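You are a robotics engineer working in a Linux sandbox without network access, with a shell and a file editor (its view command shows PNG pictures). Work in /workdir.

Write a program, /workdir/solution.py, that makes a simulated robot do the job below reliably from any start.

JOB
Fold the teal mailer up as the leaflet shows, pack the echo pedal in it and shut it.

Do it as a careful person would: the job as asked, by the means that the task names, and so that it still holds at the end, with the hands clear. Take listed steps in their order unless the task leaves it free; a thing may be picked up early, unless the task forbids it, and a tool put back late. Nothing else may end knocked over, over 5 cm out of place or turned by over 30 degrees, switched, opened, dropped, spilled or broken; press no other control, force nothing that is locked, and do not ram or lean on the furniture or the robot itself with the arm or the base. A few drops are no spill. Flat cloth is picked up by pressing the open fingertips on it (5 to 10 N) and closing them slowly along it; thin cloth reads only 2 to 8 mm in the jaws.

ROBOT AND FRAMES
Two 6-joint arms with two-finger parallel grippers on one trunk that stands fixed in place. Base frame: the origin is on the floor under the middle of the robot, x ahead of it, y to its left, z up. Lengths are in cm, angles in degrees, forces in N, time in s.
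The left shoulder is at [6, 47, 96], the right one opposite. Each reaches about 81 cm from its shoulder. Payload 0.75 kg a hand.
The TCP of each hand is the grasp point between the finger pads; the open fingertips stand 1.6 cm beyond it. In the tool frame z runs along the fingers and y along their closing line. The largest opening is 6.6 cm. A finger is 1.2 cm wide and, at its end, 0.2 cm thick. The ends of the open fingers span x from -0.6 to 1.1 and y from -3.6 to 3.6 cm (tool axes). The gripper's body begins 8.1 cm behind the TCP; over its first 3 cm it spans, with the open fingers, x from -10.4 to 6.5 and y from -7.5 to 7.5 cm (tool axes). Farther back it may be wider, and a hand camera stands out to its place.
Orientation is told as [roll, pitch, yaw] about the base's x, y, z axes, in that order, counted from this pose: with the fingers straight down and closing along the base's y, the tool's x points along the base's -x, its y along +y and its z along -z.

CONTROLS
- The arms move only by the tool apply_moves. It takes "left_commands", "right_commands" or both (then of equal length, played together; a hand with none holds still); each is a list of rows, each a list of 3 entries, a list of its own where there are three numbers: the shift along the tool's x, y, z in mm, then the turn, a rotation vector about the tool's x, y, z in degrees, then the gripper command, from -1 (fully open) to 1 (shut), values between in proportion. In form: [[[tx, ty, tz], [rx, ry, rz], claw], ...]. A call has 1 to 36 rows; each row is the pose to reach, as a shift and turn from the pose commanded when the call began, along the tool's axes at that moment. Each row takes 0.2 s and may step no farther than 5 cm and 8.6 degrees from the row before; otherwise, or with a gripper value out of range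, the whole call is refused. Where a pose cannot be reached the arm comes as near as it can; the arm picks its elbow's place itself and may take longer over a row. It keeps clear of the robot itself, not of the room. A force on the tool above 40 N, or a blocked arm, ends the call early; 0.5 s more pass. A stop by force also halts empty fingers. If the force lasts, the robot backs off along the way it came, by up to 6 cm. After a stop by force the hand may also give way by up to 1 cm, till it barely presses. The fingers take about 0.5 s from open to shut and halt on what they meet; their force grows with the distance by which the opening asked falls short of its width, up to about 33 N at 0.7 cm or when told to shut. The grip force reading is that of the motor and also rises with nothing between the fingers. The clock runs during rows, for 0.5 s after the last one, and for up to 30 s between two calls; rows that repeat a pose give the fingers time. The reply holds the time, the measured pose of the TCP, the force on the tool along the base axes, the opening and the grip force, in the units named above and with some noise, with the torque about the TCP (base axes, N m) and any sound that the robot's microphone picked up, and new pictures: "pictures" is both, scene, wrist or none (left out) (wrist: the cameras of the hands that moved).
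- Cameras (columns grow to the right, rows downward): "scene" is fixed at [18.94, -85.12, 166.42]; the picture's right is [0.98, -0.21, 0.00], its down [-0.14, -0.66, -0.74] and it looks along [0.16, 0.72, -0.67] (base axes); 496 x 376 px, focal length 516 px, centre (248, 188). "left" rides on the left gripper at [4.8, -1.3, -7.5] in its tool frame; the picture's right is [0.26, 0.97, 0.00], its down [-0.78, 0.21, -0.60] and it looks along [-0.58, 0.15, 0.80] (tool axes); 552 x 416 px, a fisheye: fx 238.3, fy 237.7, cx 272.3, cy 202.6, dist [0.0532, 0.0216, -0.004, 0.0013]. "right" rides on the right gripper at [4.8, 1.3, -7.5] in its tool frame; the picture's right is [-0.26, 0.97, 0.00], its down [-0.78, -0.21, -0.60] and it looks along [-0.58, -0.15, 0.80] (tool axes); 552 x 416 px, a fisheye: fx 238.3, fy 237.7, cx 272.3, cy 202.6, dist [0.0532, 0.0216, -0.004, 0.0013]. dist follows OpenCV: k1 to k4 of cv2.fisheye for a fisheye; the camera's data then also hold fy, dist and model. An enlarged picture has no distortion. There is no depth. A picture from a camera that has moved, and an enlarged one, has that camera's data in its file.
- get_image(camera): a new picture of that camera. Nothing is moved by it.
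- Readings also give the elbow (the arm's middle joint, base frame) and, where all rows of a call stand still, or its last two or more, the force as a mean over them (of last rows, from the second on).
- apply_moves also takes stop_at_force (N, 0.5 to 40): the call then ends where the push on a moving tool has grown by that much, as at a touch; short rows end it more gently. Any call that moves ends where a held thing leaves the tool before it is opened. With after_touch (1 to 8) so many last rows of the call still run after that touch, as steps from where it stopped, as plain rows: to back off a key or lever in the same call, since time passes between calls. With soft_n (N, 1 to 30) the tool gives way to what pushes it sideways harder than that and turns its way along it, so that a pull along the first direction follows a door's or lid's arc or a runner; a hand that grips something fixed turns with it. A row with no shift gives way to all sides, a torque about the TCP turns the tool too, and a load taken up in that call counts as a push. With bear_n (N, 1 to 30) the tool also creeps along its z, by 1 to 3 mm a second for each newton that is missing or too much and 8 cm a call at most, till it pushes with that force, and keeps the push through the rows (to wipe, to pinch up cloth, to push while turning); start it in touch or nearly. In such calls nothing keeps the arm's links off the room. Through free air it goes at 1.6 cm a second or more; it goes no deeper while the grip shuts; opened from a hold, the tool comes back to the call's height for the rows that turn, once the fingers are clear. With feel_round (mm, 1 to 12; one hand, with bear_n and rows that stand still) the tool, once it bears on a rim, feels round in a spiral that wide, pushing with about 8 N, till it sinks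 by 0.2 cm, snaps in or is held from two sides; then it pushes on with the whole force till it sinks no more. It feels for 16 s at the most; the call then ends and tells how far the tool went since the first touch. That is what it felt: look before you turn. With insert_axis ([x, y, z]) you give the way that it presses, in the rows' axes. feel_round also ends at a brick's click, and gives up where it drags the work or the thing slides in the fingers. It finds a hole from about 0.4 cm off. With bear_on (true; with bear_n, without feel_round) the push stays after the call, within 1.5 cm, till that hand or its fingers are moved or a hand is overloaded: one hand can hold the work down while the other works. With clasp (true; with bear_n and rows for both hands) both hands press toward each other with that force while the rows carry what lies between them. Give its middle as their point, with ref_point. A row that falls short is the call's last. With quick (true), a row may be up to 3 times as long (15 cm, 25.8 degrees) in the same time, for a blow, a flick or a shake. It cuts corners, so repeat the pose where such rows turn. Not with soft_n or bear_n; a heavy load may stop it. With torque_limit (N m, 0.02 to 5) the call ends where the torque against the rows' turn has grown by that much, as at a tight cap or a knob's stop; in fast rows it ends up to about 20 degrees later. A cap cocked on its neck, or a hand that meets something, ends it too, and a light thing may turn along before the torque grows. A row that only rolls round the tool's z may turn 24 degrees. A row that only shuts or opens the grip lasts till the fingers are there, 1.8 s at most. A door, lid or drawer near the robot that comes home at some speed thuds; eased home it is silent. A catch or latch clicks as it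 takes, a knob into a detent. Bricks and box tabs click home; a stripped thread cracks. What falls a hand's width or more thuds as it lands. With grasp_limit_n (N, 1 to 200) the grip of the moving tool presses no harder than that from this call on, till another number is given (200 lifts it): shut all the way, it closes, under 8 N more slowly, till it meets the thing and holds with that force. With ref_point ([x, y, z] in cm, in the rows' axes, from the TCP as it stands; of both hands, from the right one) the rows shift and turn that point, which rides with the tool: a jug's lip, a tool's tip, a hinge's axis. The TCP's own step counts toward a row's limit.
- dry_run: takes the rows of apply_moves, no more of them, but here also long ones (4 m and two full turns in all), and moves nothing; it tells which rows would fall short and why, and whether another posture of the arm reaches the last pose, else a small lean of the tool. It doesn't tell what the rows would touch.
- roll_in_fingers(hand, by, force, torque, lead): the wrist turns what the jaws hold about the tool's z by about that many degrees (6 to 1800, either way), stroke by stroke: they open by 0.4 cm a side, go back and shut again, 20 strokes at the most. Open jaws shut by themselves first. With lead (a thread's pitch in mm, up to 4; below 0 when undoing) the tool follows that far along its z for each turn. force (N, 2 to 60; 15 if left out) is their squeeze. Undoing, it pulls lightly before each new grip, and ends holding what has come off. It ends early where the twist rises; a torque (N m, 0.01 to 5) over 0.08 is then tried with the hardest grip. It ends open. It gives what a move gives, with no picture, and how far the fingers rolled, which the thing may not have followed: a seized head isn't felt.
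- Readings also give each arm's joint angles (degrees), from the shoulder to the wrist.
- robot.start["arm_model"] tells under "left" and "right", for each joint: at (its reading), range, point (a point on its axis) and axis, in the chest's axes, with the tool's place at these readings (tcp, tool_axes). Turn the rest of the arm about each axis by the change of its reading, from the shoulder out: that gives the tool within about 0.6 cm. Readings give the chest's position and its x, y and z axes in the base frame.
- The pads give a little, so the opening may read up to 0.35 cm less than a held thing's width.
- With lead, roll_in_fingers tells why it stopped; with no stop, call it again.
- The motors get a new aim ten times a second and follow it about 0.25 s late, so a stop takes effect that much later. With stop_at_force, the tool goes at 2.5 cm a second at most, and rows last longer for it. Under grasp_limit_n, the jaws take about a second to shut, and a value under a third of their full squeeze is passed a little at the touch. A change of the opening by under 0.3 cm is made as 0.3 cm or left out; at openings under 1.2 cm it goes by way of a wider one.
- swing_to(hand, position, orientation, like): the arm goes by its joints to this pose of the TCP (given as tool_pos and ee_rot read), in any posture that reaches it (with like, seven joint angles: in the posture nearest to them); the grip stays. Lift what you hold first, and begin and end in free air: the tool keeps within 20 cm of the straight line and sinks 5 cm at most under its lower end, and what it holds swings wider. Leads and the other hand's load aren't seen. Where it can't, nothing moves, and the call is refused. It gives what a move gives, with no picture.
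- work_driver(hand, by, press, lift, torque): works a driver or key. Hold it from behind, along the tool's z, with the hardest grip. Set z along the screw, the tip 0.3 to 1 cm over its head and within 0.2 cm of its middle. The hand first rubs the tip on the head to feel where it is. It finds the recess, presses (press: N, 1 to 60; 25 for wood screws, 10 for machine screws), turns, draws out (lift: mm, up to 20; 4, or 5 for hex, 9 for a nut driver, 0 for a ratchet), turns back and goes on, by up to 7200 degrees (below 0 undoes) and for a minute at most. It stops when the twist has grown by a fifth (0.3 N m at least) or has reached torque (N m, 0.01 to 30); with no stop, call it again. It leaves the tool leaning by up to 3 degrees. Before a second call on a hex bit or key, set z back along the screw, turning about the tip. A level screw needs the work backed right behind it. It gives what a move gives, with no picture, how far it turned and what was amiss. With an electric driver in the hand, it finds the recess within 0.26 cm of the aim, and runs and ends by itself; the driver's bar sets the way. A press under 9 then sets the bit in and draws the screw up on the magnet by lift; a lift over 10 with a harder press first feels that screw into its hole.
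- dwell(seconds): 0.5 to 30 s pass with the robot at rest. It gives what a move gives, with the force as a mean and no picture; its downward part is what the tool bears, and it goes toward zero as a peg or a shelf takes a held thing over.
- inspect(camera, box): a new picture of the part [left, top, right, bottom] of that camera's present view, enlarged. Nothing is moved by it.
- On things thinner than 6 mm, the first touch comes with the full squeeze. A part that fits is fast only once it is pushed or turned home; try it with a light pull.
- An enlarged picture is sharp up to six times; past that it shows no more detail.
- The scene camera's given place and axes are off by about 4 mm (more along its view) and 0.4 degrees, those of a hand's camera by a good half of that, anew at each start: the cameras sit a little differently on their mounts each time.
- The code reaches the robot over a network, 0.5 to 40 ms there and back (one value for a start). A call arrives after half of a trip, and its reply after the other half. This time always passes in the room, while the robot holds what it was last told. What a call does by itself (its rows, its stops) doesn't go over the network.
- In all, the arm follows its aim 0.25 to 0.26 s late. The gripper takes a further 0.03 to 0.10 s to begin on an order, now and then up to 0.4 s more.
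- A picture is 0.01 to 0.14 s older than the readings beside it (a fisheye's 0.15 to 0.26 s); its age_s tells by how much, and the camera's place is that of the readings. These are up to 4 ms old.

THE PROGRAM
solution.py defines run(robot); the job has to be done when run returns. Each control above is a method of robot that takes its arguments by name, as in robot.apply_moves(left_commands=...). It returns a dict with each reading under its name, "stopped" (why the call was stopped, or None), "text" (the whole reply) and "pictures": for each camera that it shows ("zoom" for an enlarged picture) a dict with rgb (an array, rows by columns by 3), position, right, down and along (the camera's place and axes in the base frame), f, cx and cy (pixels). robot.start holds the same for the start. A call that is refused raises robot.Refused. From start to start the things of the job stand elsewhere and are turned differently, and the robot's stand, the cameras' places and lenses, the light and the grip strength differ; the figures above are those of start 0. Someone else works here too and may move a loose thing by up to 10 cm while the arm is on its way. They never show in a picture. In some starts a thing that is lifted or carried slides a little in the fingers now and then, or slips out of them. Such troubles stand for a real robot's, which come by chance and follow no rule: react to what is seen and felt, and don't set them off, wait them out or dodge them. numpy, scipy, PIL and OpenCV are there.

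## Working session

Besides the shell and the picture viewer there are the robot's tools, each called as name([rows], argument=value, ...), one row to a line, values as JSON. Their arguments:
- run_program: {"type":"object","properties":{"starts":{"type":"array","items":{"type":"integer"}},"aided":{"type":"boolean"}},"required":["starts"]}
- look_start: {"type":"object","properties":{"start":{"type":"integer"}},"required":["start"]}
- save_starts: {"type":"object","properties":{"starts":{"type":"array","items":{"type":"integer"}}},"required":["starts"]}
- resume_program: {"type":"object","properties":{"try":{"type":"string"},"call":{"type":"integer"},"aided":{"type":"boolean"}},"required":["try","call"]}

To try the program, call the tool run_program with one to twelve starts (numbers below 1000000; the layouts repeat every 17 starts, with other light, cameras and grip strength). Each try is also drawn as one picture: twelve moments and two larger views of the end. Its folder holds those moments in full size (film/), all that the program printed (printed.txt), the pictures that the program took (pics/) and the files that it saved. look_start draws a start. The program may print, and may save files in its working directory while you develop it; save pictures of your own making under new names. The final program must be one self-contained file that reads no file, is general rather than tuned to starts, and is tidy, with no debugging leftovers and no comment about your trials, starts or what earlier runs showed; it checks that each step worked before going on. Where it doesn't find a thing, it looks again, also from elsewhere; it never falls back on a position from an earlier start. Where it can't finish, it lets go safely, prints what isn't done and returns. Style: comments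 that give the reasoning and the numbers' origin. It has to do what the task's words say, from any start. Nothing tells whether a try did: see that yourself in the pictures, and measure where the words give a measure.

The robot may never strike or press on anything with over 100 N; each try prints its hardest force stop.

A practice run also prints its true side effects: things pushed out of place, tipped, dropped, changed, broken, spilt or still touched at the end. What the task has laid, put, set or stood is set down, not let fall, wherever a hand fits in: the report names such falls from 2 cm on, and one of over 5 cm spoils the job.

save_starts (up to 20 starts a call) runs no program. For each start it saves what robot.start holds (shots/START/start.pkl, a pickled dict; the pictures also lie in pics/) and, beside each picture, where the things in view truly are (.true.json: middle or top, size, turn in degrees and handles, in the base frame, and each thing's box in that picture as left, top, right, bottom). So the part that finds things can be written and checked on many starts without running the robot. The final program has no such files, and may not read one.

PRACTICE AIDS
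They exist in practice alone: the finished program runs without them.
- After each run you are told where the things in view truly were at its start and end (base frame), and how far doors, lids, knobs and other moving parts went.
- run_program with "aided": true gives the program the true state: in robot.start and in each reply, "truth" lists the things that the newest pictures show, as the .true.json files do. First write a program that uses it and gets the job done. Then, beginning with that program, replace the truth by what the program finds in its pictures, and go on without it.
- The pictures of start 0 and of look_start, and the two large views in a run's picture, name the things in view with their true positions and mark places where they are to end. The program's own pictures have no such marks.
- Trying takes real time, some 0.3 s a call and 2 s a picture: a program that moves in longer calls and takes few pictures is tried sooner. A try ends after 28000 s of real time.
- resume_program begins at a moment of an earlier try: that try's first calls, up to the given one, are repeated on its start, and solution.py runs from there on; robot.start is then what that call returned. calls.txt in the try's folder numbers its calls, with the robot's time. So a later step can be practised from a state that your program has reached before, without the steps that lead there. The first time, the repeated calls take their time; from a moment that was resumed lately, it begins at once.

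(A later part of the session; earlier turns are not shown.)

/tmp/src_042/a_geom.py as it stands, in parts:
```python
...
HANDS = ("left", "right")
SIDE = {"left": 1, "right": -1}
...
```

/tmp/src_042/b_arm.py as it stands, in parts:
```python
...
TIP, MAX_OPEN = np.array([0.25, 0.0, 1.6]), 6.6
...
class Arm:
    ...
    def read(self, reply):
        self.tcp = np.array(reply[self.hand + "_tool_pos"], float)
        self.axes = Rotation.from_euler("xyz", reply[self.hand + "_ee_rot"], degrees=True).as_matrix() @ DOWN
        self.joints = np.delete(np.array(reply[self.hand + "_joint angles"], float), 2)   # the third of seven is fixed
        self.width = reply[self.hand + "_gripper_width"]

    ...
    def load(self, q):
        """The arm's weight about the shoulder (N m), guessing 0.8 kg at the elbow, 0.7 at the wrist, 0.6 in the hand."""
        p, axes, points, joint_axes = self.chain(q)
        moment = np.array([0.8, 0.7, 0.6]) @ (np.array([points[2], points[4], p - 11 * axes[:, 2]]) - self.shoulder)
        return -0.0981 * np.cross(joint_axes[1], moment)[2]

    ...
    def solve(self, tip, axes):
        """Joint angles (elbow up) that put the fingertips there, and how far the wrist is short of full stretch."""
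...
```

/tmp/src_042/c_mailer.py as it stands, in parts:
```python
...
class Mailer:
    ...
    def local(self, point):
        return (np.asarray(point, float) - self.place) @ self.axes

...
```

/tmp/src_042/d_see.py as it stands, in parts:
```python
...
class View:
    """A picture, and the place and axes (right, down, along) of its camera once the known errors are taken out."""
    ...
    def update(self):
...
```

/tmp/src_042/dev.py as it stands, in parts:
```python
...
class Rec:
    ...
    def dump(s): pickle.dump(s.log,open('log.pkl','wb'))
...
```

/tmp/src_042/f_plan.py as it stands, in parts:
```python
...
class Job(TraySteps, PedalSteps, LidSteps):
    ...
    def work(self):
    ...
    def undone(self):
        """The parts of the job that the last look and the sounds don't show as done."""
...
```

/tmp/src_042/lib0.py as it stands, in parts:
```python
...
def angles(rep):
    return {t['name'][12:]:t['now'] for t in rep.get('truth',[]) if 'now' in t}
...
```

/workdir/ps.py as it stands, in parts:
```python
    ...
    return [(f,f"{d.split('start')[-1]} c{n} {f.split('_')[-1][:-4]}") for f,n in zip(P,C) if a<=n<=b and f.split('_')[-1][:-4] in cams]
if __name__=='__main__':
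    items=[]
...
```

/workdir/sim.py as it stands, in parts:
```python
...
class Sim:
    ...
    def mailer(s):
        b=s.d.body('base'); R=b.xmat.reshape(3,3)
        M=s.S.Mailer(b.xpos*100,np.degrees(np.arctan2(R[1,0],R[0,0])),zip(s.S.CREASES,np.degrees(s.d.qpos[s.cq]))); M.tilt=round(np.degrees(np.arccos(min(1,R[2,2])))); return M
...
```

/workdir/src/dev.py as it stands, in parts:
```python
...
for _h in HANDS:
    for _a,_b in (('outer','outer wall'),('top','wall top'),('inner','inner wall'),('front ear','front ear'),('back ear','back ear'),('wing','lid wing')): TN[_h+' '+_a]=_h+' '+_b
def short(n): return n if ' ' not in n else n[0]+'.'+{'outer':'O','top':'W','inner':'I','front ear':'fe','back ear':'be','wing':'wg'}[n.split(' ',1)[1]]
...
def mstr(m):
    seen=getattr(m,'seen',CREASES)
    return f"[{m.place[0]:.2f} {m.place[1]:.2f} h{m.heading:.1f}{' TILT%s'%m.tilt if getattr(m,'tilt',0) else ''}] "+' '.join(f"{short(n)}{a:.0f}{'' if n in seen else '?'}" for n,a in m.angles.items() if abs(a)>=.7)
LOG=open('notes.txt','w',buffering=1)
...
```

View /workdir/m1.png

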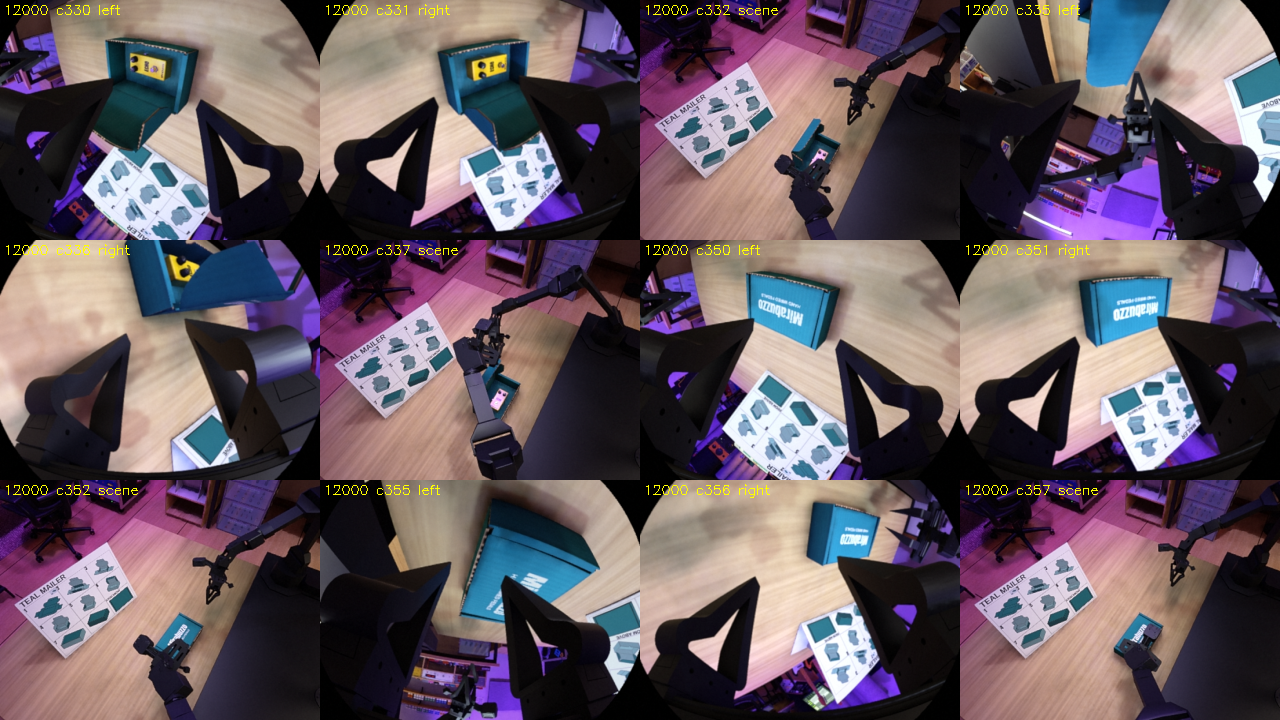

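```bash
cd /workdir; cat src/d_see.py; cat runs/043_start12000/pics/367_left.json | head -c 900
```

```text
# ----------------------------------------------------------------------------- seeing the mailer

def sample(image, pixels):
    """The image's values at these pixels; NaN off the picture. remap wants them as a picture, here 512 wide."""
    pixels = np.asarray(pixels, np.float32)
    flat = pixels.reshape(-1, 2)
    flat = np.vstack([flat, np.zeros((-len(flat) % 512 or 512, 2), np.float32)]).reshape(-1, 512, 2)
    values = cv2.remap(image, flat, None, cv2.INTER_LINEAR, borderMode=cv2.BORDER_CONSTANT, borderValue=[np.nan] * 4)
    return values.reshape(-1, *image.shape[2:])[:pixels.size // 2].reshape(pixels.shape[:-1] + image.shape[2:])


def tint(rgb):
    """Green less red, as a share of the brightness so that the light drops out (the 15 keeps the grain down in the
    dark). It is about 0.5 on the card and below 0 on table, leaflet and pedal; the limits in use lie in between."""
    return (rgb[..., 1] - rgb[..., 0]) / (rgb.mean(-1) + 15)


class View:
    """A picture, and the place and axes (right, down, along) of its camera once the known errors are taken out."""

    def __init__(self, picture, arm=None, scene_error=None):
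        self.lens = {key: picture.get(key) for key in ("f", "fy", "cx", "cy", "dist", "model")}
        self.told = np.array(picture["position"]), np.column_stack([picture[k] for k in ("right", "down", "along")])
        self.arm, self.scene_error = arm, scene_error
        if arm:
            self.joints, self.tool = arm.joints.copy(), arm.axes.copy()
        self.jitter = np.zeros(6)   # the error that is left for this picture alone: shift and turn in the base frame
        self.rgb = cv2.GaussianBlur(picture["rgb"].astype(np.float32), (0, 0), 0.7)
        bright, teal = self.rgb.mean(-1), tint(self.rgb)
        # This measure of yellow is about 0.65 on the pedal and 0.2 at most on the wood.
        self.yellow = (self.rgb[..., :2].min(-1) - self.rgb[..., 2]) / (bright + 15) > 0.36
        # The table is brighter than 80 even in a shadow; the black arms are far darker.
        self.bare = (teal < 0.08) & (bright > 65) & ~self.yellow
        # A cut edge is tan: between two teal faces it shows as a thin line that is less teal than both.
        around = cv2.morphologyEx(teal, cv2.MORPH_CLOSE, cv2.getStructuringElement(cv2.MORPH_ELLIPSE, (9, 9)))
        self.line = (around > 0.22) & (teal < 0.6 * around)
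        self.card = (teal > 0.22) & ~self.line
        self.update()

    def update(self):
        p, axes = self.told
        if self.arm:
            turn, shift = self.arm.correction(self.joints)
            p = turn @ (p + self.tool @ self.arm.mount[:3]) + shift
            axes = turn @ rot(self.tool @ self.arm.mount[3:]) @ axes
        else:
            p, axes = p + self.scene_error[:3], rot(self.scene_error[3:]) @ axes
        self.place, self.axes = p + self.jitter[:3], rot(self.jitter[3:]) @ axes

    def fisheye_factor(self, angle):
        return 1 + sum(k * angle ** (2 * i + 2) for i, k in enumerate(self.lens["dist"]))

    def project(self, points):
        x, y, z = np.moveaxis((np.asarray(points, float) - self.place) @ self.axes, -1, 0)
        lens = self.lens
        if lens["model"] == "fisheye":
            r = np.hypot(x, y) + 1e-9
            t = np.arctan2(r, z)
            scale = np.where(t < 1.2, t * self.fisheye_factor(t), 1e4) / r   # the lens's circle ends at 1.2 rad
            return np.stack([lens["cx"] + lens["f"] * scale * x, lens["cy"] + lens["fy"] * scale * y], -1)
        z = np.maximum(z, 1e-3)
        return np.stack([lens["cx"] + lens["f"] * x / z, lens["cy"] + lens["f"] * y / z], -1)

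    def rays(self, pixels):
        lens = self.lens
        flat = (pixels - (lens["cx"], lens["cy"])) / (lens["f"], lens["fy"] or lens["f"])
        r = np.linalg.norm(flat, axis=1, keepdims=True) + 1e-9
        t = np.arctan(r)
        if lens["model"] == "fisheye":
            for _ in range(12):
                t = r / self.fisheye_factor(t)
        return np.hstack([np.sin(t) * flat / r, np.cos(t)]) @ self.axes.T


def find_blank(views, height, step=0.75):
    """Rough place of the flat blank, or None: its outline is slid and turned over a map of the teal and the bare spots
    of the table within the arms' reach."""
    xs, ys = np.arange(0, 90, step), np.arange(-60, 60, step)
    grid = np.stack([*np.meshgrid(xs, ys), np.full((len(ys), len(xs)), height)], -1)
    votes = 0
    for view in views:
        rgb = np.nan_to_num(sample(view.rgb, view.project(grid)))
        teal = tint(rgb)
        votes = votes + np.where(teal > 0.25, 1.0, np.where((teal < -0.05) & (rgb.mean(-1) > 70), -1.0, 0.0))
    votes = np.clip(votes, -1, 1).astype(np.float32)
    half, best = int(30 / step), (0, None)
    for heading in range(-180, 180, 3):
        shape = np.zeros((2 * half + 1, 2 * half + 1), np.float32)
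        for panel in PANELS.values():
            corners = half + panel.outline @ rot((0, 0, heading))[:2, :2].T / step
            cv2.fillPoly(shape, [np.round(16 * corners).astype(np.int32)], 1.0, shift=4)
        rim = cv2.dilate(shape, np.ones((7, 7), np.uint8)) - shape
        score = cv2.filter2D(votes, -1, shape - rim, borderType=cv2.BORDER_CONSTANT) / (shape.sum() + rim.sum())
        if score.max() > best[0]:
            best = score.max(), Mailer(grid[np.unravel_index(score.argmax(), score.shape)], heading)
    # The score is 1 for teal all over and bare table all round; a third of it is asked, since the arms hide a part.
    return best[1] if best[0] > 0.35 else None


class Outline:
    """The mailer's cut edges and folds as one view should see them, and how they move there when the model changes."""

    def __init__(self, view, mailer):
        frames = mailer.frames()
        turns, shifts = (np.array([frames[name][k] for name in NAMES]) for k in (0, 1))
        turn, normal, parent = turns[EDGE_PANEL], turns[EDGE_PANEL, :, 2], turns[PARENT[EDGE_PANEL], :, 2]
        middle = shifts[EDGE_PANEL] + np.einsum("nij,nj->ni", turn, EDGE_PLACE)
        along, out = (np.einsum("nij,nj->ni", turn, d) for d in (EDGE_ALONG, EDGE_OUT))
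        to_camera = unit(view.place - middle)
        facing, parent_facing = (normal * to_camera).sum(1), (parent * to_camera).sum(1)
        # What shows of a cut edge is the rim of the face that is turned to the camera; of a fold, its hollow or back.
        hollow = np.where((facing > 0) & (parent_facing > 0), 1.0, -1.0)[:, None]
        points = middle + CARD / 2 * np.where(EDGE_CREASE[:, None], hollow * unit(normal + parent),
                                              np.sign(facing)[:, None] * normal)
        self.pixels = view.project(points)

        def motion(direction, length):
            return (view.project(points + length * direction) - self.pixels) / length
        across = unit(motion(along, 0.05))[:, ::-1] * (1, -1)
        outward = np.where(EDGE_CREASE[:, None], -(normal + parent), out)
        self.normals = across * np.sign((motion(outward, 0.05) * across).sum(1))[:, None]
        # Pixels that each point moves along its normal for a centimetre along x, y and z.
        gain = np.stack([(motion(d, 0.01) * self.normals).sum(1) for d in np.eye(3)], 1)
        height, width = view.card.shape
        self.seen = (self.pixels > 3).all(1) & (self.pixels < (width - 4, height - 4)).all(1)
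        self.seen &= ~hidden(turns, shifts, view.place, points + 0.35 * to_camera)
        # A crease that is hardly bent doesn't show, nor does the rim of a panel that is seen edge-on.
        self.seen &= np.where(EDGE_CREASE, (normal * parent).sum(1) < cos(30), abs(facing) > 0.05)
        # An edge stands against the background only if nothing of the mailer lies just beyond it.
        beyond = points + 0.6 * unit(gain)
        self.free = ~hidden(turns, shifts, view.place, view.place + 3 * (beyond - view.place))
        pivots = np.array([frames[name][1] + frames[name][0] @ PANELS[name].pivot for name in CREASES])
        axes = np.array([frames[name][0] @ PANELS[name].axis for name in CREASES])
        swing = np.radians(np.cross(axes, points[:, None] - pivots)) * MOVED_BY[EDGE_PANEL][..., None]
        spin = np.radians(np.cross(UP, points - mailer.place))
        self.by_mailer = np.column_stack([gain, (gain * spin).sum(1), (gain[:, None] * swing).sum(2)])
        self.by_camera = -np.column_stack([gain, np.radians(np.cross(points - view.place, gain))])


def hidden(turns, shifts, eye, points):
    """Which of the points lie behind a panel, seen from the eye."""
    a, b = (eye - shifts)[:, None] @ turns, (points - shifts[:, None]) @ turns
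    f = (np.where(a[..., 2] > CARD / 2, CARD, 0.0) - a[..., 2]) / (b[..., 2] - a[..., 2] + 1e-12)
    u, v, _ = np.moveaxis(a + f[..., None] * (b - a), -1, 0)
    return ((f > 0) & (f < 1) & (panel_at(u, v) == np.arange(len(NAMES))[:, None])).any(0)


def match_edges(view, outline, reach):
    """Search across the outline, reach pixels either way. Returns the points that found an edge, how many pixels
    outward it lies, and how many points should have found one."""
    index = np.flatnonzero(outline.seen)
    steps = np.arange(-reach - 4, reach + 4.1, 0.5)
    rgb = sample(view.rgb, outline.pixels[index, None] + steps[:, None] * outline.normals[index, None])
    card, lit = tint(rgb) > 0.18, rgb.mean(-1) > 60
    # Table, leaflet and cut edges are all redder than the card; a fold between two faces is a step in shade.
    # The change is taken over 2 pixels, the width of a blurred edge.
    change = rgb[:, 10:-6] - rgb[:, 6:-10]
    shade = (EDGE_CREASE & ~outline.free)[index, None]
    strength = np.nan_to_num(np.where(shade, abs(change[..., 1:].sum(-1)), change[..., 0] - 0.5 * change[..., 1]))
    # There has to be card 3 pixels inside, and 4 pixels outside what the model says.
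    outside = np.where(shade, card[:, 16:], ~outline.free[index, None] | (~card[:, 16:] & lit[:, 16:]))
    score = np.where(card[:, 2:-14] & outside, strength, 0) * np.exp(-0.5 * (steps[8:-8] / reach) ** 2)
    best, around = score.argmax(1), np.arange(-4, 5)
    near = np.take_along_axis(strength, np.clip(best[:, None] + around, 0, strength.shape[1] - 1), 1)
    weight = np.maximum(near - 0.5 * near[:, 4:5], 0)
    offset = steps[8:-8][best] + 0.5 * (weight * around).sum(1) / (weight.sum(1) + 1e-9)
    found = score.max(1, initial=0) > 10   # grey levels, well above the grain
    # Where an arm's dark body covers the spot or lies behind it, no edge is to be expected.
    clear = (card | lit)[:, len(steps) // 2 + np.array([-8, 8])].all(1)
    return index[found], offset[found], (found | clear).sum()


# How far the calibration's parts may be off (shifts, then turns), from the robot's description.
OFFSET_SPREAD = np.array([1.0, 1.0, 1.0, 2.5, 2.0, 2.5])
MOUNT_SPREAD = np.array([0.25] * 3 + [0.25] * 3)
SCENE_SPREAD = np.array([0.6] * 3 + [0.4] * 3)
# What constant joint offsets leave unexplained of a hand camera's pose.
JITTER_SPREAD = np.array([0.05] * 3 + [0.1] * 3)


def fit(views, mailer, spread, reaches, calibrate=False):
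    """Move the mailer's model onto its edges in the views: one robust Gauss-Newton step for each of the reaches.

    spread tells how far x, y, table height, heading and each crease may be from the given mailer. With calibrate, the
    joints' offsets and the cameras' errors are fitted too. Returns the mailer and, for each view, how many edge points
    fit within 1.5 pixels and how many were sought.
    """
    # Each block of unknowns: its values (changed in place), what is expected of them, and how far they may be off.
    state = np.array([*mailer.place, mailer.heading, *mailer.angles.values()])
    blocks = [(state, state.copy(), np.maximum(spread, 1e-4))]
    if calibrate:
        for view in views:
            parts = ([(view.arm.offset, OFFSET_SPREAD), (view.arm.mount, MOUNT_SPREAD)] if view.arm
                     else [(view.scene_error, SCENE_SPREAD)])
            blocks += [(value, np.zeros(6), sigma) for value, sigma in parts if not any(value is b[0] for b in blocks)]
    blocks += [(view.jitter, np.zeros(6), JITTER_SPREAD * (1 if view.arm else 0.3)) for view in views]
    bounds = np.cumsum([0] + [len(block[0]) for block in blocks])
    column = {id(block[0]): slice(a, b) for block, a, b in zip(blocks, bounds, bounds[1:])}
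    stiffness = np.concatenate([block[2] for block in blocks]) ** -2.0
    for reach in reaches:
        rows, offsets, sought = [], [], []
        for view in views:
            outline = Outline(view, mailer)
            index, offset, count = match_edges(view, outline, reach)
            row, by_camera = np.zeros((len(index), bounds[-1])), outline.by_camera[index]
            row[:, column[id(state)]], row[:, column[id(view.jitter)]] = outline.by_mailer[index], by_camera
            if calibrate and (arm := view.arm):
                row[:, column[id(arm.offset)]] = by_camera @ arm.jacobian(view.joints + arm.offset, view.place)
                row[:, column[id(arm.mount)]] = by_camera @ np.kron(np.eye(2), view.tool)
            elif calibrate:
                row[:, column[id(view.scene_error)]] = by_camera
            rows.append(row)
            offsets.append(offset)
            sought.append(count)
        owner = np.repeat(range(len(views)), [len(offset) for offset in offsets])
        rows, offsets = np.vstack(rows), np.concatenate(offsets)
        pull = stiffness * np.concatenate([mean - value for value, mean, _ in blocks])
        noise, step = max(0.7, reach / 5), np.zeros(bounds[-1])
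        # Cauchy weights, wide at first, let go of the points that found a wrong edge.
        for width in (3, 3, 1, 1, 1, 1):
            weight = noise ** -2 / (1 + ((offsets - rows @ step) / (noise * width)) ** 2)
            information = rows.T @ (rows * weight[:, None]) + np.diag(stiffness)
            step = np.linalg.solve(information, rows.T @ (weight * offsets) + pull)
        for value, _, _ in blocks:
            value += step[column[id(value)]]
        for view in views:
            view.update()
        mailer = Mailer(state[:3], state[3], zip(CREASES, state[4:]))
    return mailer, np.bincount(owner, abs(offsets - rows @ step) < 1.5, len(views)), np.array(sought)
{"position": [42.13, 7.1, 101.88], "right": [0.8854, 0.2778, -0.3726], "down": [0.4578, -0.3827, 0.8025], "along": [0.0804, -0.8811, -0.4661], "f": 238.3, "cx": 272.3, "cy": 202.6, "fy": 237.7, "dist": [0.0532, 0.0216, -0.004, 0.0013], "model": "fisheye", "age_s": 0.187}
```

```bash
cd /workdir; cat src/a_geom.py src/b_arm.py; cat t26.py; cat vd.py
```

```text
"""Fold the teal mailer up as the leaflet shows, pack the echo pedal in it and shut it.

The leaflet's order: front and back wall up, their four ears in, the side walls up and rolled over the ears till their
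tabs sit in the base's slots, the lid's wings and tuck flap bent, the lid shut with all three inside. The pedal goes in
as soon as the tray is locked, before wings and flap stand over it.

The card springs back and two hands can't hold all of it, so each fold is overbent till it rests upright by itself.
After every step a jointed model of the mailer is fitted to the cameras' pictures, and the next step is picked from
what that shows. So a step that failed is done again, and a thing that someone has moved is found again.

Lengths are in cm, angles in degrees, forces in N and times in s.
"""
import collections
import itertools
import re

import cv2
import numpy as np
from scipy.optimize import least_squares
from scipy.spatial.transform import Rotation

HANDS = ("left", "right")
SIDE = {"left": 1, "right": -1}
OTHER = {"left": "right", "right": "left"}
UP = np.array([0.0, 0.0, 1.0])
TRIES = 4   # how often a thing is tried before the job is given up


class GiveUp(Exception):
    """The job can't be finished; the text says what could not be done."""


class Interrupted(Exception):
    """A step was broken off; the hands have to get clear, and a new look tells how things stand."""


# ----------------------------------------------------------------------------- geometry

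def rot(vector):
    """Rotation matrix of a rotation vector in degrees."""
    return cv2.Rodrigues(np.radians(np.array(vector, float)))[0]


def rotvec(matrix):
    return Rotation.from_matrix(matrix).as_rotvec(degrees=True)


def between(a, b, share):
    """The axes that lie that share of the way from axes a to axes b."""
    return a @ rot(share * rotvec(a.T @ b))


def unit(vector):
    vector = np.array(vector, float)
    return vector / (np.linalg.norm(vector, axis=-1, keepdims=True) + 1e-12)


def cos(degrees):
    return np.cos(np.radians(degrees))


def sin(degrees):
    return np.sin(np.radians(degrees))


def wrap(degrees, period=360.0):
    return (degrees + period / 2) % period - period / 2


def inside(polygon, points):
    """Which of the 2-D points lie in the polygon (even-odd rule)."""
    a, b = polygon, np.roll(polygon, -1, 0)
    x, y = points[:, :1], points[:, 1:2]
    cut = (b[:, 0] - a[:, 0]) * (y - a[:, 1]) / (b[:, 1] - a[:, 1] + 1e-12) + a[:, 0]
    return (((a[:, 1] > y) != (b[:, 1] > y)) & (x < cut)).sum(1) % 2 == 1


# ----------------------------------------------------------------------------- arms

# Link sizes and joint ranges as robot.start["arm_model"] gives them; the upper arm is cranked by 6 cm.
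UPPER_ARM, FOREARM, WRIST_TO_TCP = np.array([6.0, 0.0, 30.0]), 30.0, 19.96
LOWEST, HIGHEST = np.array([[-175, -104, 2, -175, -105, -175], [175, 70, 178, 175, 126, 175]])
DOWN = np.diag([-1.0, 1.0, -1.0])                        # tool axes at roll = pitch = yaw = 0
FLANGE = np.array([[0.0, 0, 1], [0, 1, 0], [-1, 0, 0]])  # tool axes in the last link's frame
# From the robot's description: the point midway between the fingertips (tool frame) and the largest opening.
TIP, MAX_OPEN = np.array([0.25, 0.0, 1.6]), 6.6
# A joint stops short of its command by its friction, and it sags. Both are measured in degrees, as the command against
# the reading in free air, coming from either side. At the shoulder both grow with the weight it bears (per N m).
FRICTION, FRICTION_PER_LOAD = np.array([0.14, 0.62, 0.45, 0.25, 0.25, 0.2]), np.array([0, 0.074, 0, 0, 0, 0])
SAG, SAG_PER_LOAD = np.array([0.0, 0.33, 0.18, 0.0, 0.1, 0.0]), np.array([0, 0.14, 0, 0, 0, 0])
# N m per degree, from the force readings against how far the command lies beyond what the tool touches.
STIFFNESS = np.array([2.5, 4.0, 6.5, 1.25, 2.3, 0.3])
NO_PUSH = np.zeros(3)


class Arm:
    """One arm's kinematics. A pose is the fingertips' place and the tool's axes as they truly are, not as they read."""

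    def __init__(self, hand, reply):
        self.hand, self.side = hand, SIDE[hand]
        self.shoulder = np.round(np.array(reply["chest position"]) + reply["arm_model"][hand]["point"][1], 1)
        self.offset = np.zeros(6)   # true joint angle minus its reading; the calibration finds it
        self.mount = np.zeros(6)    # likewise the camera's shift and turn on its mount, in tool axes
        self.read(reply)
        # Rows count from the commanded pose, which no reading tells, so it is kept track of here.
        self.command, self.sure = (self.tcp, self.axes, MAX_OPEN), False
        # The pose, opening and push with which the last path ended.
        self.goal, self.push = self.pose() + (self.width,), NO_PUSH

    def read(self, reply):
        self.tcp = np.array(reply[self.hand + "_tool_pos"], float)
        self.axes = Rotation.from_euler("xyz", reply[self.hand + "_ee_rot"], degrees=True).as_matrix() @ DOWN
        self.joints = np.delete(np.array(reply[self.hand + "_joint angles"], float), 2)   # the third of seven is fixed
        self.width = reply[self.hand + "_gripper_width"]

    def chain(self, q):
        """TCP, tool axes, and each joint's point and axis at the joint angles q."""
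        s = self.side
        local = np.array([(0, 0, -s), (0, 1, 0), (0, 1, 0), (-s, 0, 0), (0, 1, 0), (-s, 0, 0)])
        links = {1: UPPER_ARM, 3: (FOREARM, 0, 0), 5: (WRIST_TO_TCP, 0, 0)}
        p, frame, points, axes = self.shoulder, np.eye(3), [], []
        for j, angle in enumerate(q - (0, 0, 90, 0, 0, 0)):
            points.append(p)
            axes.append(frame @ local[j])
            frame = frame @ rot(angle * local[j])
            p = p + frame @ links.get(j, (0, 0, 0))
        return p, frame @ FLANGE, np.array(points), np.array(axes)

    def jacobian(self, q, point):
        """Shift of a point that rides with the tool, and the tool's turn, per degree of each joint."""
        _, _, points, axes = self.chain(q)
        return np.vstack([np.radians(np.cross(axes, point - points)).T, axes.T])

    def load(self, q):
        """The arm's weight about the shoulder (N m), guessing 0.8 kg at the elbow, 0.7 at the wrist, 0.6 in the hand."""
        p, axes, points, joint_axes = self.chain(q)
        moment = np.array([0.8, 0.7, 0.6]) @ (np.array([points[2], points[4], p - 11 * axes[:, 2]]) - self.shoulder)
        return -0.0981 * np.cross(joint_axes[1], moment)[2]

    def sag(self, q):
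        return SAG + SAG_PER_LOAD * self.load(q)

    def solve(self, tip, axes):
        """Joint angles (elbow up) that put the fingertips there, and how far the wrist is short of full stretch."""
        wrist = tip - axes @ TIP - WRIST_TO_TCP * axes[:, 2] - self.shoulder
        upper, crank = np.linalg.norm(UPPER_ARM), np.degrees(np.arctan2(UPPER_ARM[0], UPPER_ARM[2]))
        slack = upper + FOREARM - np.linalg.norm(wrist)
        d = upper + FOREARM - max(slack, 0.2)
        heading = np.degrees(np.arctan2(wrist[1], wrist[0]))
        rise = np.degrees(np.arctan2(wrist[2], np.hypot(wrist[0], wrist[1])))
        lift = 90 - crank - rise - np.degrees(np.arccos((upper ** 2 + d ** 2 - FOREARM ** 2) / (2 * upper * d)))
        elbow = 180 + crank - np.degrees(np.arccos((upper ** 2 + FOREARM ** 2 - d ** 2) / (2 * upper * FOREARM)))
        forearm = rot((0, 0, heading)) @ rot((0, lift + elbow - 90, 0))
        a, b, c = Rotation.from_matrix(forearm.T @ axes @ FLANGE.T).as_euler("XYX", degrees=True)
        # The rolls are counted so that a pose just beyond their upper end doesn't come out at the lower one.
        rolls = wrap(-self.side * np.array([a, c]) - 15) + 15
        return np.array([-self.side * heading, lift, elbow, rolls[0], b, rolls[1]]), slack

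    def spare(self, tip, axes):
        """How far a pose is from full stretch, a straight wrist and the joints' ends, each as a share of the margin
        that leaves room for leads, pushes and offsets. From 1 on the pose is comfortable."""
        q, slack = self.solve(tip, axes)
        return min(slack / 2.5, (q[4] - 10) / 15, *np.minimum(q - LOWEST, HIGHEST - q) / (10, 8, 5, 30, 10, 20))

    def correction(self, joints):
        """The rigid motion (turn, shift) that takes the tool as read to the tool as it truly is."""
        p, axes = self.chain(joints)[:2]
        true_p, true_axes = self.chain(joints + self.offset)[:2]
        turn = true_axes @ axes.T
        return turn, true_p - turn @ p

    def pose(self):
        turn, shift = self.correction(self.joints)
        return turn @ (self.tcp + self.axes @ TIP) + shift, turn @ self.axes

    def stopped(self, opening):
        """After a stop the robot holds the arm where it is: the command is the reading less most of the sag. That is
        right only to within the joints' friction, till the next swing sets it anew."""
        q = self.solve(self.tcp + self.axes @ TIP, self.axes)[0]
        self.command, self.sure = self.chain(q - 0.8 * self.sag(q))[:2] + (opening,), False
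        self.goal, self.push = self.pose() + (opening,), NO_PUSH

    def commands(self, rows, rest):
        """TCP commands for these rows. Each joint is led by its friction while it moves, and by as much as it gives
        under the push that is asked for (0.573 turns N cm per degree into N m per radian)."""
        q = np.array([self.solve(tip, axes)[0] for tip, axes, _, _ in rows])
        give = np.array([0.573 * self.jacobian(a, row[0])[:3].T @ row[3] / STIFFNESS for a, row in zip(q, rows)])
        load = np.array([[self.load(a)] for a in q[1:]])
        # The way that each joint moves, as a soft sign; a growing push moves it a little, into the card and the pads.
        lead = np.tanh(np.diff(q + 0.15 * give, axis=0) / 0.05) * (FRICTION + FRICTION_PER_LOAD * load)
        aims = q[1:] + give[1:] - self.offset - SAG - SAG_PER_LOAD * load
        # The last lead is kept till the joints have arrived and then dropped, or they would creep on past the goal.
        aims = np.vstack([aims + lead] + [aims[-1] + lead[-1]] * rest + [aims[-1]])
        aims = np.clip(aims, LOWEST + 0.5, HIGHEST - 0.5)
        widths = [row[2] for row in rows[1:]] + [rows[-1][2]] * (rest + 1)
        return [self.chain(aim)[:2] + (width,) for aim, width in zip(aims, widths)]


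class Hands:
    """Plays paths on one or both arms. A path's entry is (fingertips' place, tool axes, opening, push)."""

    def __init__(self, robot):
        self.robot = robot
        self.arms = {hand: Arm(hand, robot.start) for hand in HANDS}
        self.reply, self.clicks = robot.start, 0

    def __getitem__(self, hand):
        return self.arms[hand]

    def take(self, reply):
        self.reply = reply
        self.clicks += (reply.get("heard") or "").count("click")
        for arm in self.arms.values():
            arm.read(reply)

    def swing(self, hand, tip, axes):
        """Go by swing_to, after which the commanded pose is known exactly."""
        arm = self[hand]
        q = arm.solve(tip, axes)[0]
        q = np.clip(q - arm.offset - arm.sag(q), LOWEST + 1, HIGHEST - 1)
        p, told = arm.chain(q)[:2]
        angles = Rotation.from_matrix(told @ DOWN).as_euler("xyz", degrees=True)
        self.take(self.robot.swing_to(hand=hand, position=p.tolist(), orientation=angles.tolist(),
                                      like=np.insert(q, 2, 0).tolist()))
        arm.command, arm.sure = (p, told, arm.command[2]), True
        arm.goal, arm.push = (tip, axes, arm.goal[2]), NO_PUSH

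    def play(self, paths, speed=12.0, turn_speed=35.0, rest=1, carrying=False):
        """Play the hands' paths together, in calls of 36 rows at most; rest is the number of rows to settle in."""
        rows = self.spread(paths, 0.2 * speed, 0.2 * turn_speed)   # a row takes 0.2 s
        queue = {hand: self[hand].commands(rows[hand], rest) for hand in paths}
        goals = {hand: rows[hand][-1] if hand in paths else arm.goal + (arm.push,) for hand, arm in self.arms.items()}
        while any(queue.values()):
            told = {hand: arm.command for hand, arm in self.arms.items()}
            queue = within_limits(told, queue)
            count = len(next(iter(queue.values())))
            done = min(count, 36)
            self.take(self.robot.apply_moves(**{hand + "_commands": [as_row(told[hand], c) for c in commands[:done]]
                                                for hand, commands in queue.items()}))
            if why := self.reply["stopped"]:
                number = re.search(r"row (\d+)", why)
                done = int(number[1]) if number else done
                # A stop resets the command of a hand that held still, too.
                queue = {hand: queue.get(hand, [told[hand]] * count) for hand in HANDS}
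                for hand, arm in self.arms.items():
                    arm.stopped(queue[hand][done - 1][2])
                # Card that slides out from between loose fingers also ends a call; that is no reason to break off.
                if carrying or "left the tool" not in why:
                    raise Interrupted(why)
                done = max(min(done, count - 1), 1)
            else:
                for hand, commands in queue.items():
                    self[hand].command = commands[done - 1]
                    self[hand].sure &= f"{hand} hand out of reach" not in self.reply["text"]
            queue = {hand: commands[done:] for hand, commands in queue.items()}
        for hand, goal in goals.items():
            self[hand].goal, self[hand].push = goal[:3], goal[3]

    def spread(self, paths, step, turn_step):
        """Fill the paths in with rows no farther apart than step and turn_step. The jaws make 2.5 cm in a row's time,
        and a push is let grow by 6 N a row."""
        rows = {hand: [self[hand].goal + (self[hand].push,)] for hand in paths}
        for entries in zip(*paths.values()):
            legs = {hand: (rows[hand][-1], entry) for hand, entry in zip(paths, entries)}
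            count = max(max(np.linalg.norm(b[0] - a[0]) / step, np.linalg.norm(rotvec(a[1].T @ b[1])) / turn_step,
                            abs(b[2] - a[2]) / 2.5, np.linalg.norm(b[3] - a[3]) / 6, 1) for a, b in legs.values())
            count = int(np.ceil(count - 1e-6))
            for hand, (a, b) in legs.items():
                rows[hand] += [(a[0] + f * (b[0] - a[0]), between(a[1], b[1], f), a[2] + f * (b[2] - a[2]),
                                a[3] + f * (b[3] - a[3])) for f in np.arange(1, count + 1) / count]
        return rows


def as_row(origin, command):
    """A command (TCP, axes, opening) in the form that apply_moves takes, counted from the command before the call."""
    (p0, axes0, _), (p, axes, opening) = origin, command
    claw = float(np.clip(1 - 2 * opening / MAX_OPEN, -1, 1))
    return [(10 * axes0.T @ (p - p0)).tolist(), rotvec(axes0.T @ axes).tolist(), claw]


def within_limits(told, queue):
    """Split any row that would step farther than a row may (5 cm, 8.6 degrees)."""
    result, last = {hand: [] for hand in queue}, [told[hand] for hand in queue]
    for row in zip(*queue.values()):
        count = int(np.ceil(max(max(np.linalg.norm(b[0] - a[0]) / 4.9, np.linalg.norm(rotvec(a[1].T @ b[1])) / 8.5, 1)
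                                for a, b in zip(last, row))))
        for hand, a, b in zip(queue, last, row):
            result[hand] += [(a[0] + f * (b[0] - a[0]), between(a[1], b[1], f), b[2])
                             for f in np.arange(1, count + 1) / count]
        last = row
    return result
from vd import *
for d in sys.argv[1:]:
    R=Run(d); cks=sorted(R.cks); out=[]; before=Mailer(*pickle.load(open(R.cks[cks[0]],'rb'))[2][0])
    for i,e in R.of('look'):
        k=min(c for c in cks if c>=i); ck=pickle.load(open(R.cks[k],'rb')); m0=Mailer(*ck[2][0])
        V=R.views(i); m,sh=estimate(V,e,before); before=m0
        out.append(f"{np.linalg.norm(m.place-m0.place):.2f}/{max(abs(m.angles[n]-m0.angles[n]) for n in CREASES):.1f}")
    print(d,*out,flush=True)
"""vision data set: pictures with calibrated views and truth from aided runs"""
import glob,pickle,sys,json,os,time,numpy as np
from PIL import Image
_cwd=os.getcwd(); os.chdir('/tmp')
exec(''.join(open(f).read() for f in sorted(glob.glob('/workdir/src/[a-z]_*.py')))+open('/workdir/src/dev.py').read())
os.chdir(_cwd)
def loadlog(run):
    if os.path.exists(run+'/log2.pkl'): return pickle.load(open(run+'/log2.pkl','rb'))
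    log=pickle.load(open(run+'/log.pkl','rb')); files={}
    for f in sorted(glob.glob(run+'/pics/*.png'),key=lambda s:int(s.split('/')[-1].split('_')[0])): files.setdefault(f.split('_')[-1][:-4],[]).append(f)
    for n,a,rep in log:
        for c,p in (rep.get('pictures') or {}).items():
            fs=files.get(c,[])
            while fs:
                f=fs.pop(0); j=json.load(open(f[:-4]+'.json'))
                if np.allclose(j['position'],p['position'],atol=.011) and abs(j['cx']-p['cx'])<.2 and abs(j.get('age_s',0)-p.get('age_s',0))<1e-3: p['file']=f; break
    pickle.dump(log,open(run+'/log2.pkl','wb')); return log
def rgbof(p): return dict(p,rgb=np.array(Image.open(p['file']).convert('RGB')))
class Run:
    def __init__(s,d):
        s.d=d; s.log=loadlog(d); s.marks=pickle.load(open(d+'/marks.pkl','rb'))
        s.cks={int(f.split('ck')[-1][:-4]):f for f in glob.glob(d+'/ck*.pkl')}
        s.J,arms,ms,_=pickle.load(open(s.cks[min(s.cks)],'rb'))
        s.arms={h:Arm(h,s.log[0][2]) for h in HANDS}
        for h in HANDS: s.arms[h].offset,s.arms[h].mount=arms[h]['offset'],arms[h]['mount']
        s.scene_error=s.J['scene_error']; s.bias=s.J['bias']; s.dh=s.J['dh']
        if os.path.exists(d+'/recal.pkl') and 't12' not in sys.argv[0]:
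            c,s.scene_error,s.bias,s.dh=pickle.load(open(d+'/recal.pkl','rb'))
            for h in HANDS: s.arms[h].offset,s.arms[h].mount=c[h]
    def views(s,i,cams=('left','right','scene')):
        r=s.log[i][2]; j=i
        for m in s.marks:
            if m[1]==i and len(m)>3: r={'pictures':{c:p for n,k,x in s.log[i+1-len(m[3]):i+1] for c,p in x['pictures'].items()}}
        while 'left_tool_pos' not in s.log[j][2]: j-=1
        for h in HANDS: s.arms[h].read(s.log[j][2])
        return [View(rgbof(r['pictures'][c]),s.arms.get(c),s.scene_error) for c in cams if c in r['pictures']]
    def truth(s,i):
        prior=Mailer(*pickle.load(open(s.cks[max(k for k in s.cks if k<=i)],'rb'))[2][1])
        m=true_mailer(s.log[i][2]['truth'],prior); t=Mailer(m.place+s.bias,m.heading+s.dh,m.angles); t.seen=m.seen; t.tilt=m.tilt; return t
    def of(s,kind): return [(m[1],Mailer(*m[2])) for m in s.marks if m[0]==kind]
def draw(v,m,col=(255,0,0),im=None,scale=1):
    im=cv2.resize((255*(v.rgb/255)**.7).astype(np.uint8),None,fx=scale,fy=scale,interpolation=cv2.INTER_CUBIC) if im is None else im
    o=Outline(v,m)
    for p in o.pixels[o.seen]: cv2.circle(im,tuple(np.round((p+.5)*scale-.5).astype(int).tolist()),1 if scale>1 else 0,col,-1)
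    return im
def sheet(ims,c,name='m1.png',scale=1):
    ims=[cv2.resize(i,None,fx=scale,fy=scale,interpolation=cv2.INTER_AREA) for i in ims]; h=max(i.shape[0] for i in ims); w=max(i.shape[1] for i in ims)
    S=np.zeros((h*((len(ims)+c-1)//c),w*c,3),np.uint8)
    for k,i in enumerate(ims): S[h*(k//c):h*(k//c)+i.shape[0],w*(k%c):w*(k%c)+i.shape[1]]=i
    Image.fromarray(S).save(name)
```

```bash
cd /workdir; ls shots | tr '\n' ' '; ls runs/043_start12000/pics | head -30 | tr '\n' ' '; head -12 runs/043_start12000/calls.txt; cat runs/043_start12000/pics/000_left.json; echo; cat start0/pics/000_left.json; ls runs | grep -E "^04[23]" | tr '\n' ' '
```

```text
0 1 10 11 12 13 14 15 16 2 3 4 5 6 7 8 9 000_left.json 000_left.png 000_right.json 000_right.png 000_scene.json 000_scene.png 005_left.json 005_left.png 006_right.json 006_right.png 007_scene.json 007_scene.png 009_left.json 009_left.png 010_right.json 010_right.png 013_left.json 013_left.png 014_right.json 014_right.png 016_left.json 016_left.png 017_right.json 017_right.png 020_left.json 020_left.png 021_right.json 021_right.png 023_left.json 023_left.png 1 1.4 s swing_to
2 3.9 s swing_to
3 5.4 s apply_moves
4 5.5 s get_image
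5 5.6 s get_image
6 5.6 s get_image
7 8.7 s apply_moves
8 8.7 s get_image
9 8.8 s get_image
10 12.4 s apply_moves
11 12.4 s get_image
12 12.5 s get_image
{"position": [22.4, 8.5, 113.48], "right": [-0.2543, 0.9671, 0.0098], "down": [0.7784, 0.1986, 0.5955], "along": [0.574, 0.1591, -0.8033], "f": 238.3, "cx": 272.3, "cy": 202.6, "fy": 237.7, "dist": [0.0532, 0.0216, -0.004, 0.0013], "model": "fisheye", "age_s": 0.193}
{"position": [27.93, 12.07, 107.24], "right": [-0.2529, 0.9675, 0.0101], "down": [0.7798, 0.1977, 0.5939], "along": [0.5726, 0.1581, -0.8044], "f": 238.3, "cx": 272.3, "cy": 202.6, "fy": 237.7, "dist": [0.0532, 0.0216, -0.004, 0.0013], "model": "fisheye", "age_s": 0.154}042_start10200 042_start10320 042_start10440 042_start10560 042_start10680 042_start10800 042_start10920 042_start11040 042_start11160 042_start11280 042_start11400 042_start11520 043_start11640 043_start11760 043_start11880 043_start12000 043_start12120 043_start13680 043_start13800 043_start13920 043_start14040 043_start14160 043_start523411 043_start777001 
```

```bash
cd /workdir; cat > rp.py <<'EOF'
"""offline replay of an unaided run's looks with the current sources: rp.py RUN..."""
import glob,pickle,sys,json,os,time,numpy as np
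from PIL import Image
SRC=os.environ.get('SRC','/workdir/src')
exec(''.join(open(f).read() for f in sorted(glob.glob(SRC+'/[a-z]_*.py'))))
np.set_printoptions(precision=2,suppress=True,linewidth=200)
def short(n): return n if ' ' not in n else n[0]+'.'+{'outer':'O','top':'W','inner':'I','front ear':'fe','back ear':'be','wing':'wg'}[n.split(' ',1)[1]]
def mstr(m): return f"[{m.place[0]:.2f} {m.place[1]:.2f} h{m.heading:.1f}] "+' '.join(f"{short(n)}{a:.0f}" for n,a in m.angles.items() if abs(a)>=.7)
def cam(p): return np.array(p['position']),np.column_stack([p[k] for k in ('right','down','along')])
class End(Exception): pass
class Fake:
    class Refused(Exception): pass
    def __init__(s,d):
        s.start=pickle.load(open(f'/workdir/shots/{int(d.split("start")[-1])%17}/start.pkl','rb'))
        s.files=sorted(glob.glob(d+'/pics/*.png'),key=lambda f:int(f.split('/')[-1].split('_')[0]))[3:]
    def get_image(s,camera):
        if not s.files or not s.files[0].endswith(camera+'.png'): raise End(camera,s.files[:1])
        s.last=f=s.files.pop(0); return {'pictures':{camera:dict(json.load(open(f[:-4]+'.json')),rgb=np.array(Image.open(f).convert('RGB')))}}
class H(Hands):
    def swing(s,hand,tip,axes): s[hand].goal=(tip,axes,s[hand].goal[2]); s[hand].sure=True
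    def play(s,paths,**k):
        for h,p in paths.items():
            if p: s[h].goal=p[-1][:3]; s[h].command=s[h].goal; s[h].width=max(p[-1][2],.2)
class R(Job):
    quiet=False
    def __init__(s,d):
        r=Fake(d); Job.__init__(s,r); s.hands=H(r); s.clicks.update(left=2,right=2); s.mounts={}; s.looks=[]
        for h in HANDS:
            p,A=cam(r.start['pictures'][h]); a=s.hands[h]; s.mounts[h]=(a.axes.T@(p-a.tcp),a.axes.T@A)
    def views(s,cameras=('left','right','scene')):
        V=[]
        for c in cameras:
            pic=s.robot.get_image(c)['pictures'][c]; a=s.hands.arms.get(c)
            if a:
                p,A=cam(pic); t,M=s.mounts[c]; a.axes=Rotation.from_matrix(A@M.T).as_matrix(); a.tcp=p-a.axes@t; a.joints=a.solve(a.tcp+a.axes@TIP,a.axes)[0]
            V.append(View(pic,a,s.scene_error))
        s.V=V; return V
    def wait(s,t): pass
    def holds_pedal(s,h): return s.hands[h].command[2]==0
    def fingertip(s,hand,finger):
        tip,axes,w=s.hands[hand].goal; return s.mailer.local(tip+finger*SIDE[hand]*w/2*axes[:,1])+(.25,0,0)
    def note(s,*a): pass
    def log(s,*a):
        if a[0]=='share': s.share=a[1]
    def begin(s,name): s.name=name
    def look(s,before):
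        e=s.mailer; Job.look(s,before); s.looks.append((s.name,e,before,s.mailer,s.V,s.share))
        if not s.quiet: print(f'{s.name[:28]:28}',s.robot.last.split('/')[-1][:3],s.share,mstr(s.mailer),flush=True)
def replay(d,quiet=False):
    J=R(d); J.quiet=quiet
    try: J.work(); J.end='done' if not J.undone() else str(J.undone())
    except (End,GiveUp) as e: J.end=repr(e)
    return J
if __name__=='__main__':
    for d in sys.argv[1:]:
        J=replay(d); print(d,J.end,len(J.robot.files))
        pickle.dump([(n,*[(m.place,m.heading,m.angles) for m in (e,b,r)]) for n,e,b,r,V,sh in J.looks],open('/tmp/looks_'+d.split('start')[-1]+'.pkl','wb'))
EOF
time python3 rp.py runs/043_start12000 2>&1 | tail -25; nproc
```

```text
fold the left back ear       203 0.79 [36.66 2.75 h-4.3] front74 back72 lid1 l.O-2 l.W2 l.I3 l.fe87 l.be86 l.wg1 r.O-2 r.W3 r.I1 r.fe88 r.be-9
fold the right back ear      223 0.76 [36.71 2.68 h-4.5] front74 back71 lid1 flap1 l.O-2 l.W2 l.I3 l.fe87 l.be86 l.wg1 r.O-2 r.W3 r.I1 r.fe88 r.be86 r.wg1
roll the left side wall      256 0.73 [36.72 2.65 h-4.5] front89 back83 lid2 l.O89 l.W90 l.I90 l.fe86 l.be85 r.W2 r.fe87 r.be85
roll the right side wall     284 0.66 [36.86 2.48 h-4.6] front89 back84 lid3 l.O89 l.W90 l.I90 l.fe85 l.be84 l.wg1 r.O89 r.W90 r.I90 r.fe87 r.be85
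pack the pedal               305 0.65 [36.68 2.49 h-5.0] front88 back84 lid3 l.O89 l.W89 l.I89 l.fe85 l.be84 l.wg1 r.O89 r.W90 r.I90 r.fe87 r.be84
fold the left wing           322 0.65 [36.96 2.41 h-4.9] front87 back84 lid2 flap-1 l.O89 l.W89 l.I89 l.fe84 l.be83 l.wg87 r.O89 r.W90 r.I90 r.fe86 r.be84
fold the right wing          339 0.63 [36.82 2.72 h-5.6] front88 back85 flap-1 l.O89 l.W88 l.I88 l.fe84 l.be83 l.wg87 r.O89 r.W90 r.I89 r.fe85 r.be83 r.wg88
fold the tuck flap           353 0.62 [37.58 2.54 h-3.9] front87 back86 lid1 flap54 l.O89 l.W88 l.I88 l.fe84 l.be83 l.wg87 r.O89 r.W90 r.I89 r.fe84 r.be83 r.wg88
move the mailer to shut the  364 0.62 [35.64 2.11 h-0.9] front88 back85 lid2 flap54 l.O89 l.W88 l.I88 l.fe83 l.be83 l.wg87 r.O89 r.W89 r.I89 r.fe84 r.be83 r.wg88
shut the lid                 384 0.64 [34.65 2.00 h-4.9] front88 back92 lid92 flap85 l.O89 l.W87 l.I87 l.fe84 l.be84 l.wg88 r.O90 r.W47 r.I40 r.fe83 r.be86 r.wg90
Trying again to roll the right side wall.
roll the right side wall     398 0.78 [36.40 -0.70 h-6.0] front89 back91 lid96 flap94 l.O89 l.W87 l.I87 l.fe83 l.be84 l.wg85 r.O90 r.W57 r.I57 r.fe84 r.be86 r.wg89
move the mailer to roll the  415 0.62 [38.15 -0.68 h-6.6] front91 back87 lid93 flap100 l.O92 l.W69 l.I49 l.fe83 l.be82 l.wg65 r.O90 r.W60 r.I60 r.fe84 r.be82 r.wg90
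Interrupted while trying to move the mailer to roll the left side wall: the mailer is not where it was
move the mailer to roll the  426 0.73 [36.43 0.15 h-0.8] front85 back91 lid84 flap93 l.O90 l.W60 l.I60 l.fe82 l.be85 l.wg68 r.O90 r.W60 r.I60 r.fe90 r.be84 r.wg89
Trying again to move the mailer to roll the left side wall.
move the mailer to roll the  438 0.55 [36.53 0.56 h-1.0] front86 back92 lid87 flap88 l.O90 l.W60 l.I60 l.fe121 l.be92 l.wg62 r.O89 r.W61 r.I65 r.fe88 r.be82 r.wg98
Trying again to roll the left side wall.
Interrupted while trying to roll the left side wall: the mailer is not where it was
roll the left side wall      455 0.61 [38.61 -1.25 h0.1] front92 back90 lid89 flap90 l.O93 l.W69 l.I58 l.fe124 l.be93 l.wg62 r.O89 r.W55 r.I35 r.fe84 r.be84 r.wg103
Trying again to move the mailer to roll the left side wall.
Interrupted while trying to move the mailer to roll the left side wall: the mailer is not where it was
move the mailer to roll the  469 0.77 [39.96 1.57 h-1.5] front89 back84 lid98 flap93 l.O90 l.W60 l.I60 l.fe119 l.be94 l.wg73 r.O90 r.W60 r.I60 r.fe84 r.be83 r.wg100
Trying again to move the mailer to roll the left side wall.
runs/043_start12000 End('left', []) 0
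2
real	0m47.903s
user	0m58.096s
sys	0m0.232s
```

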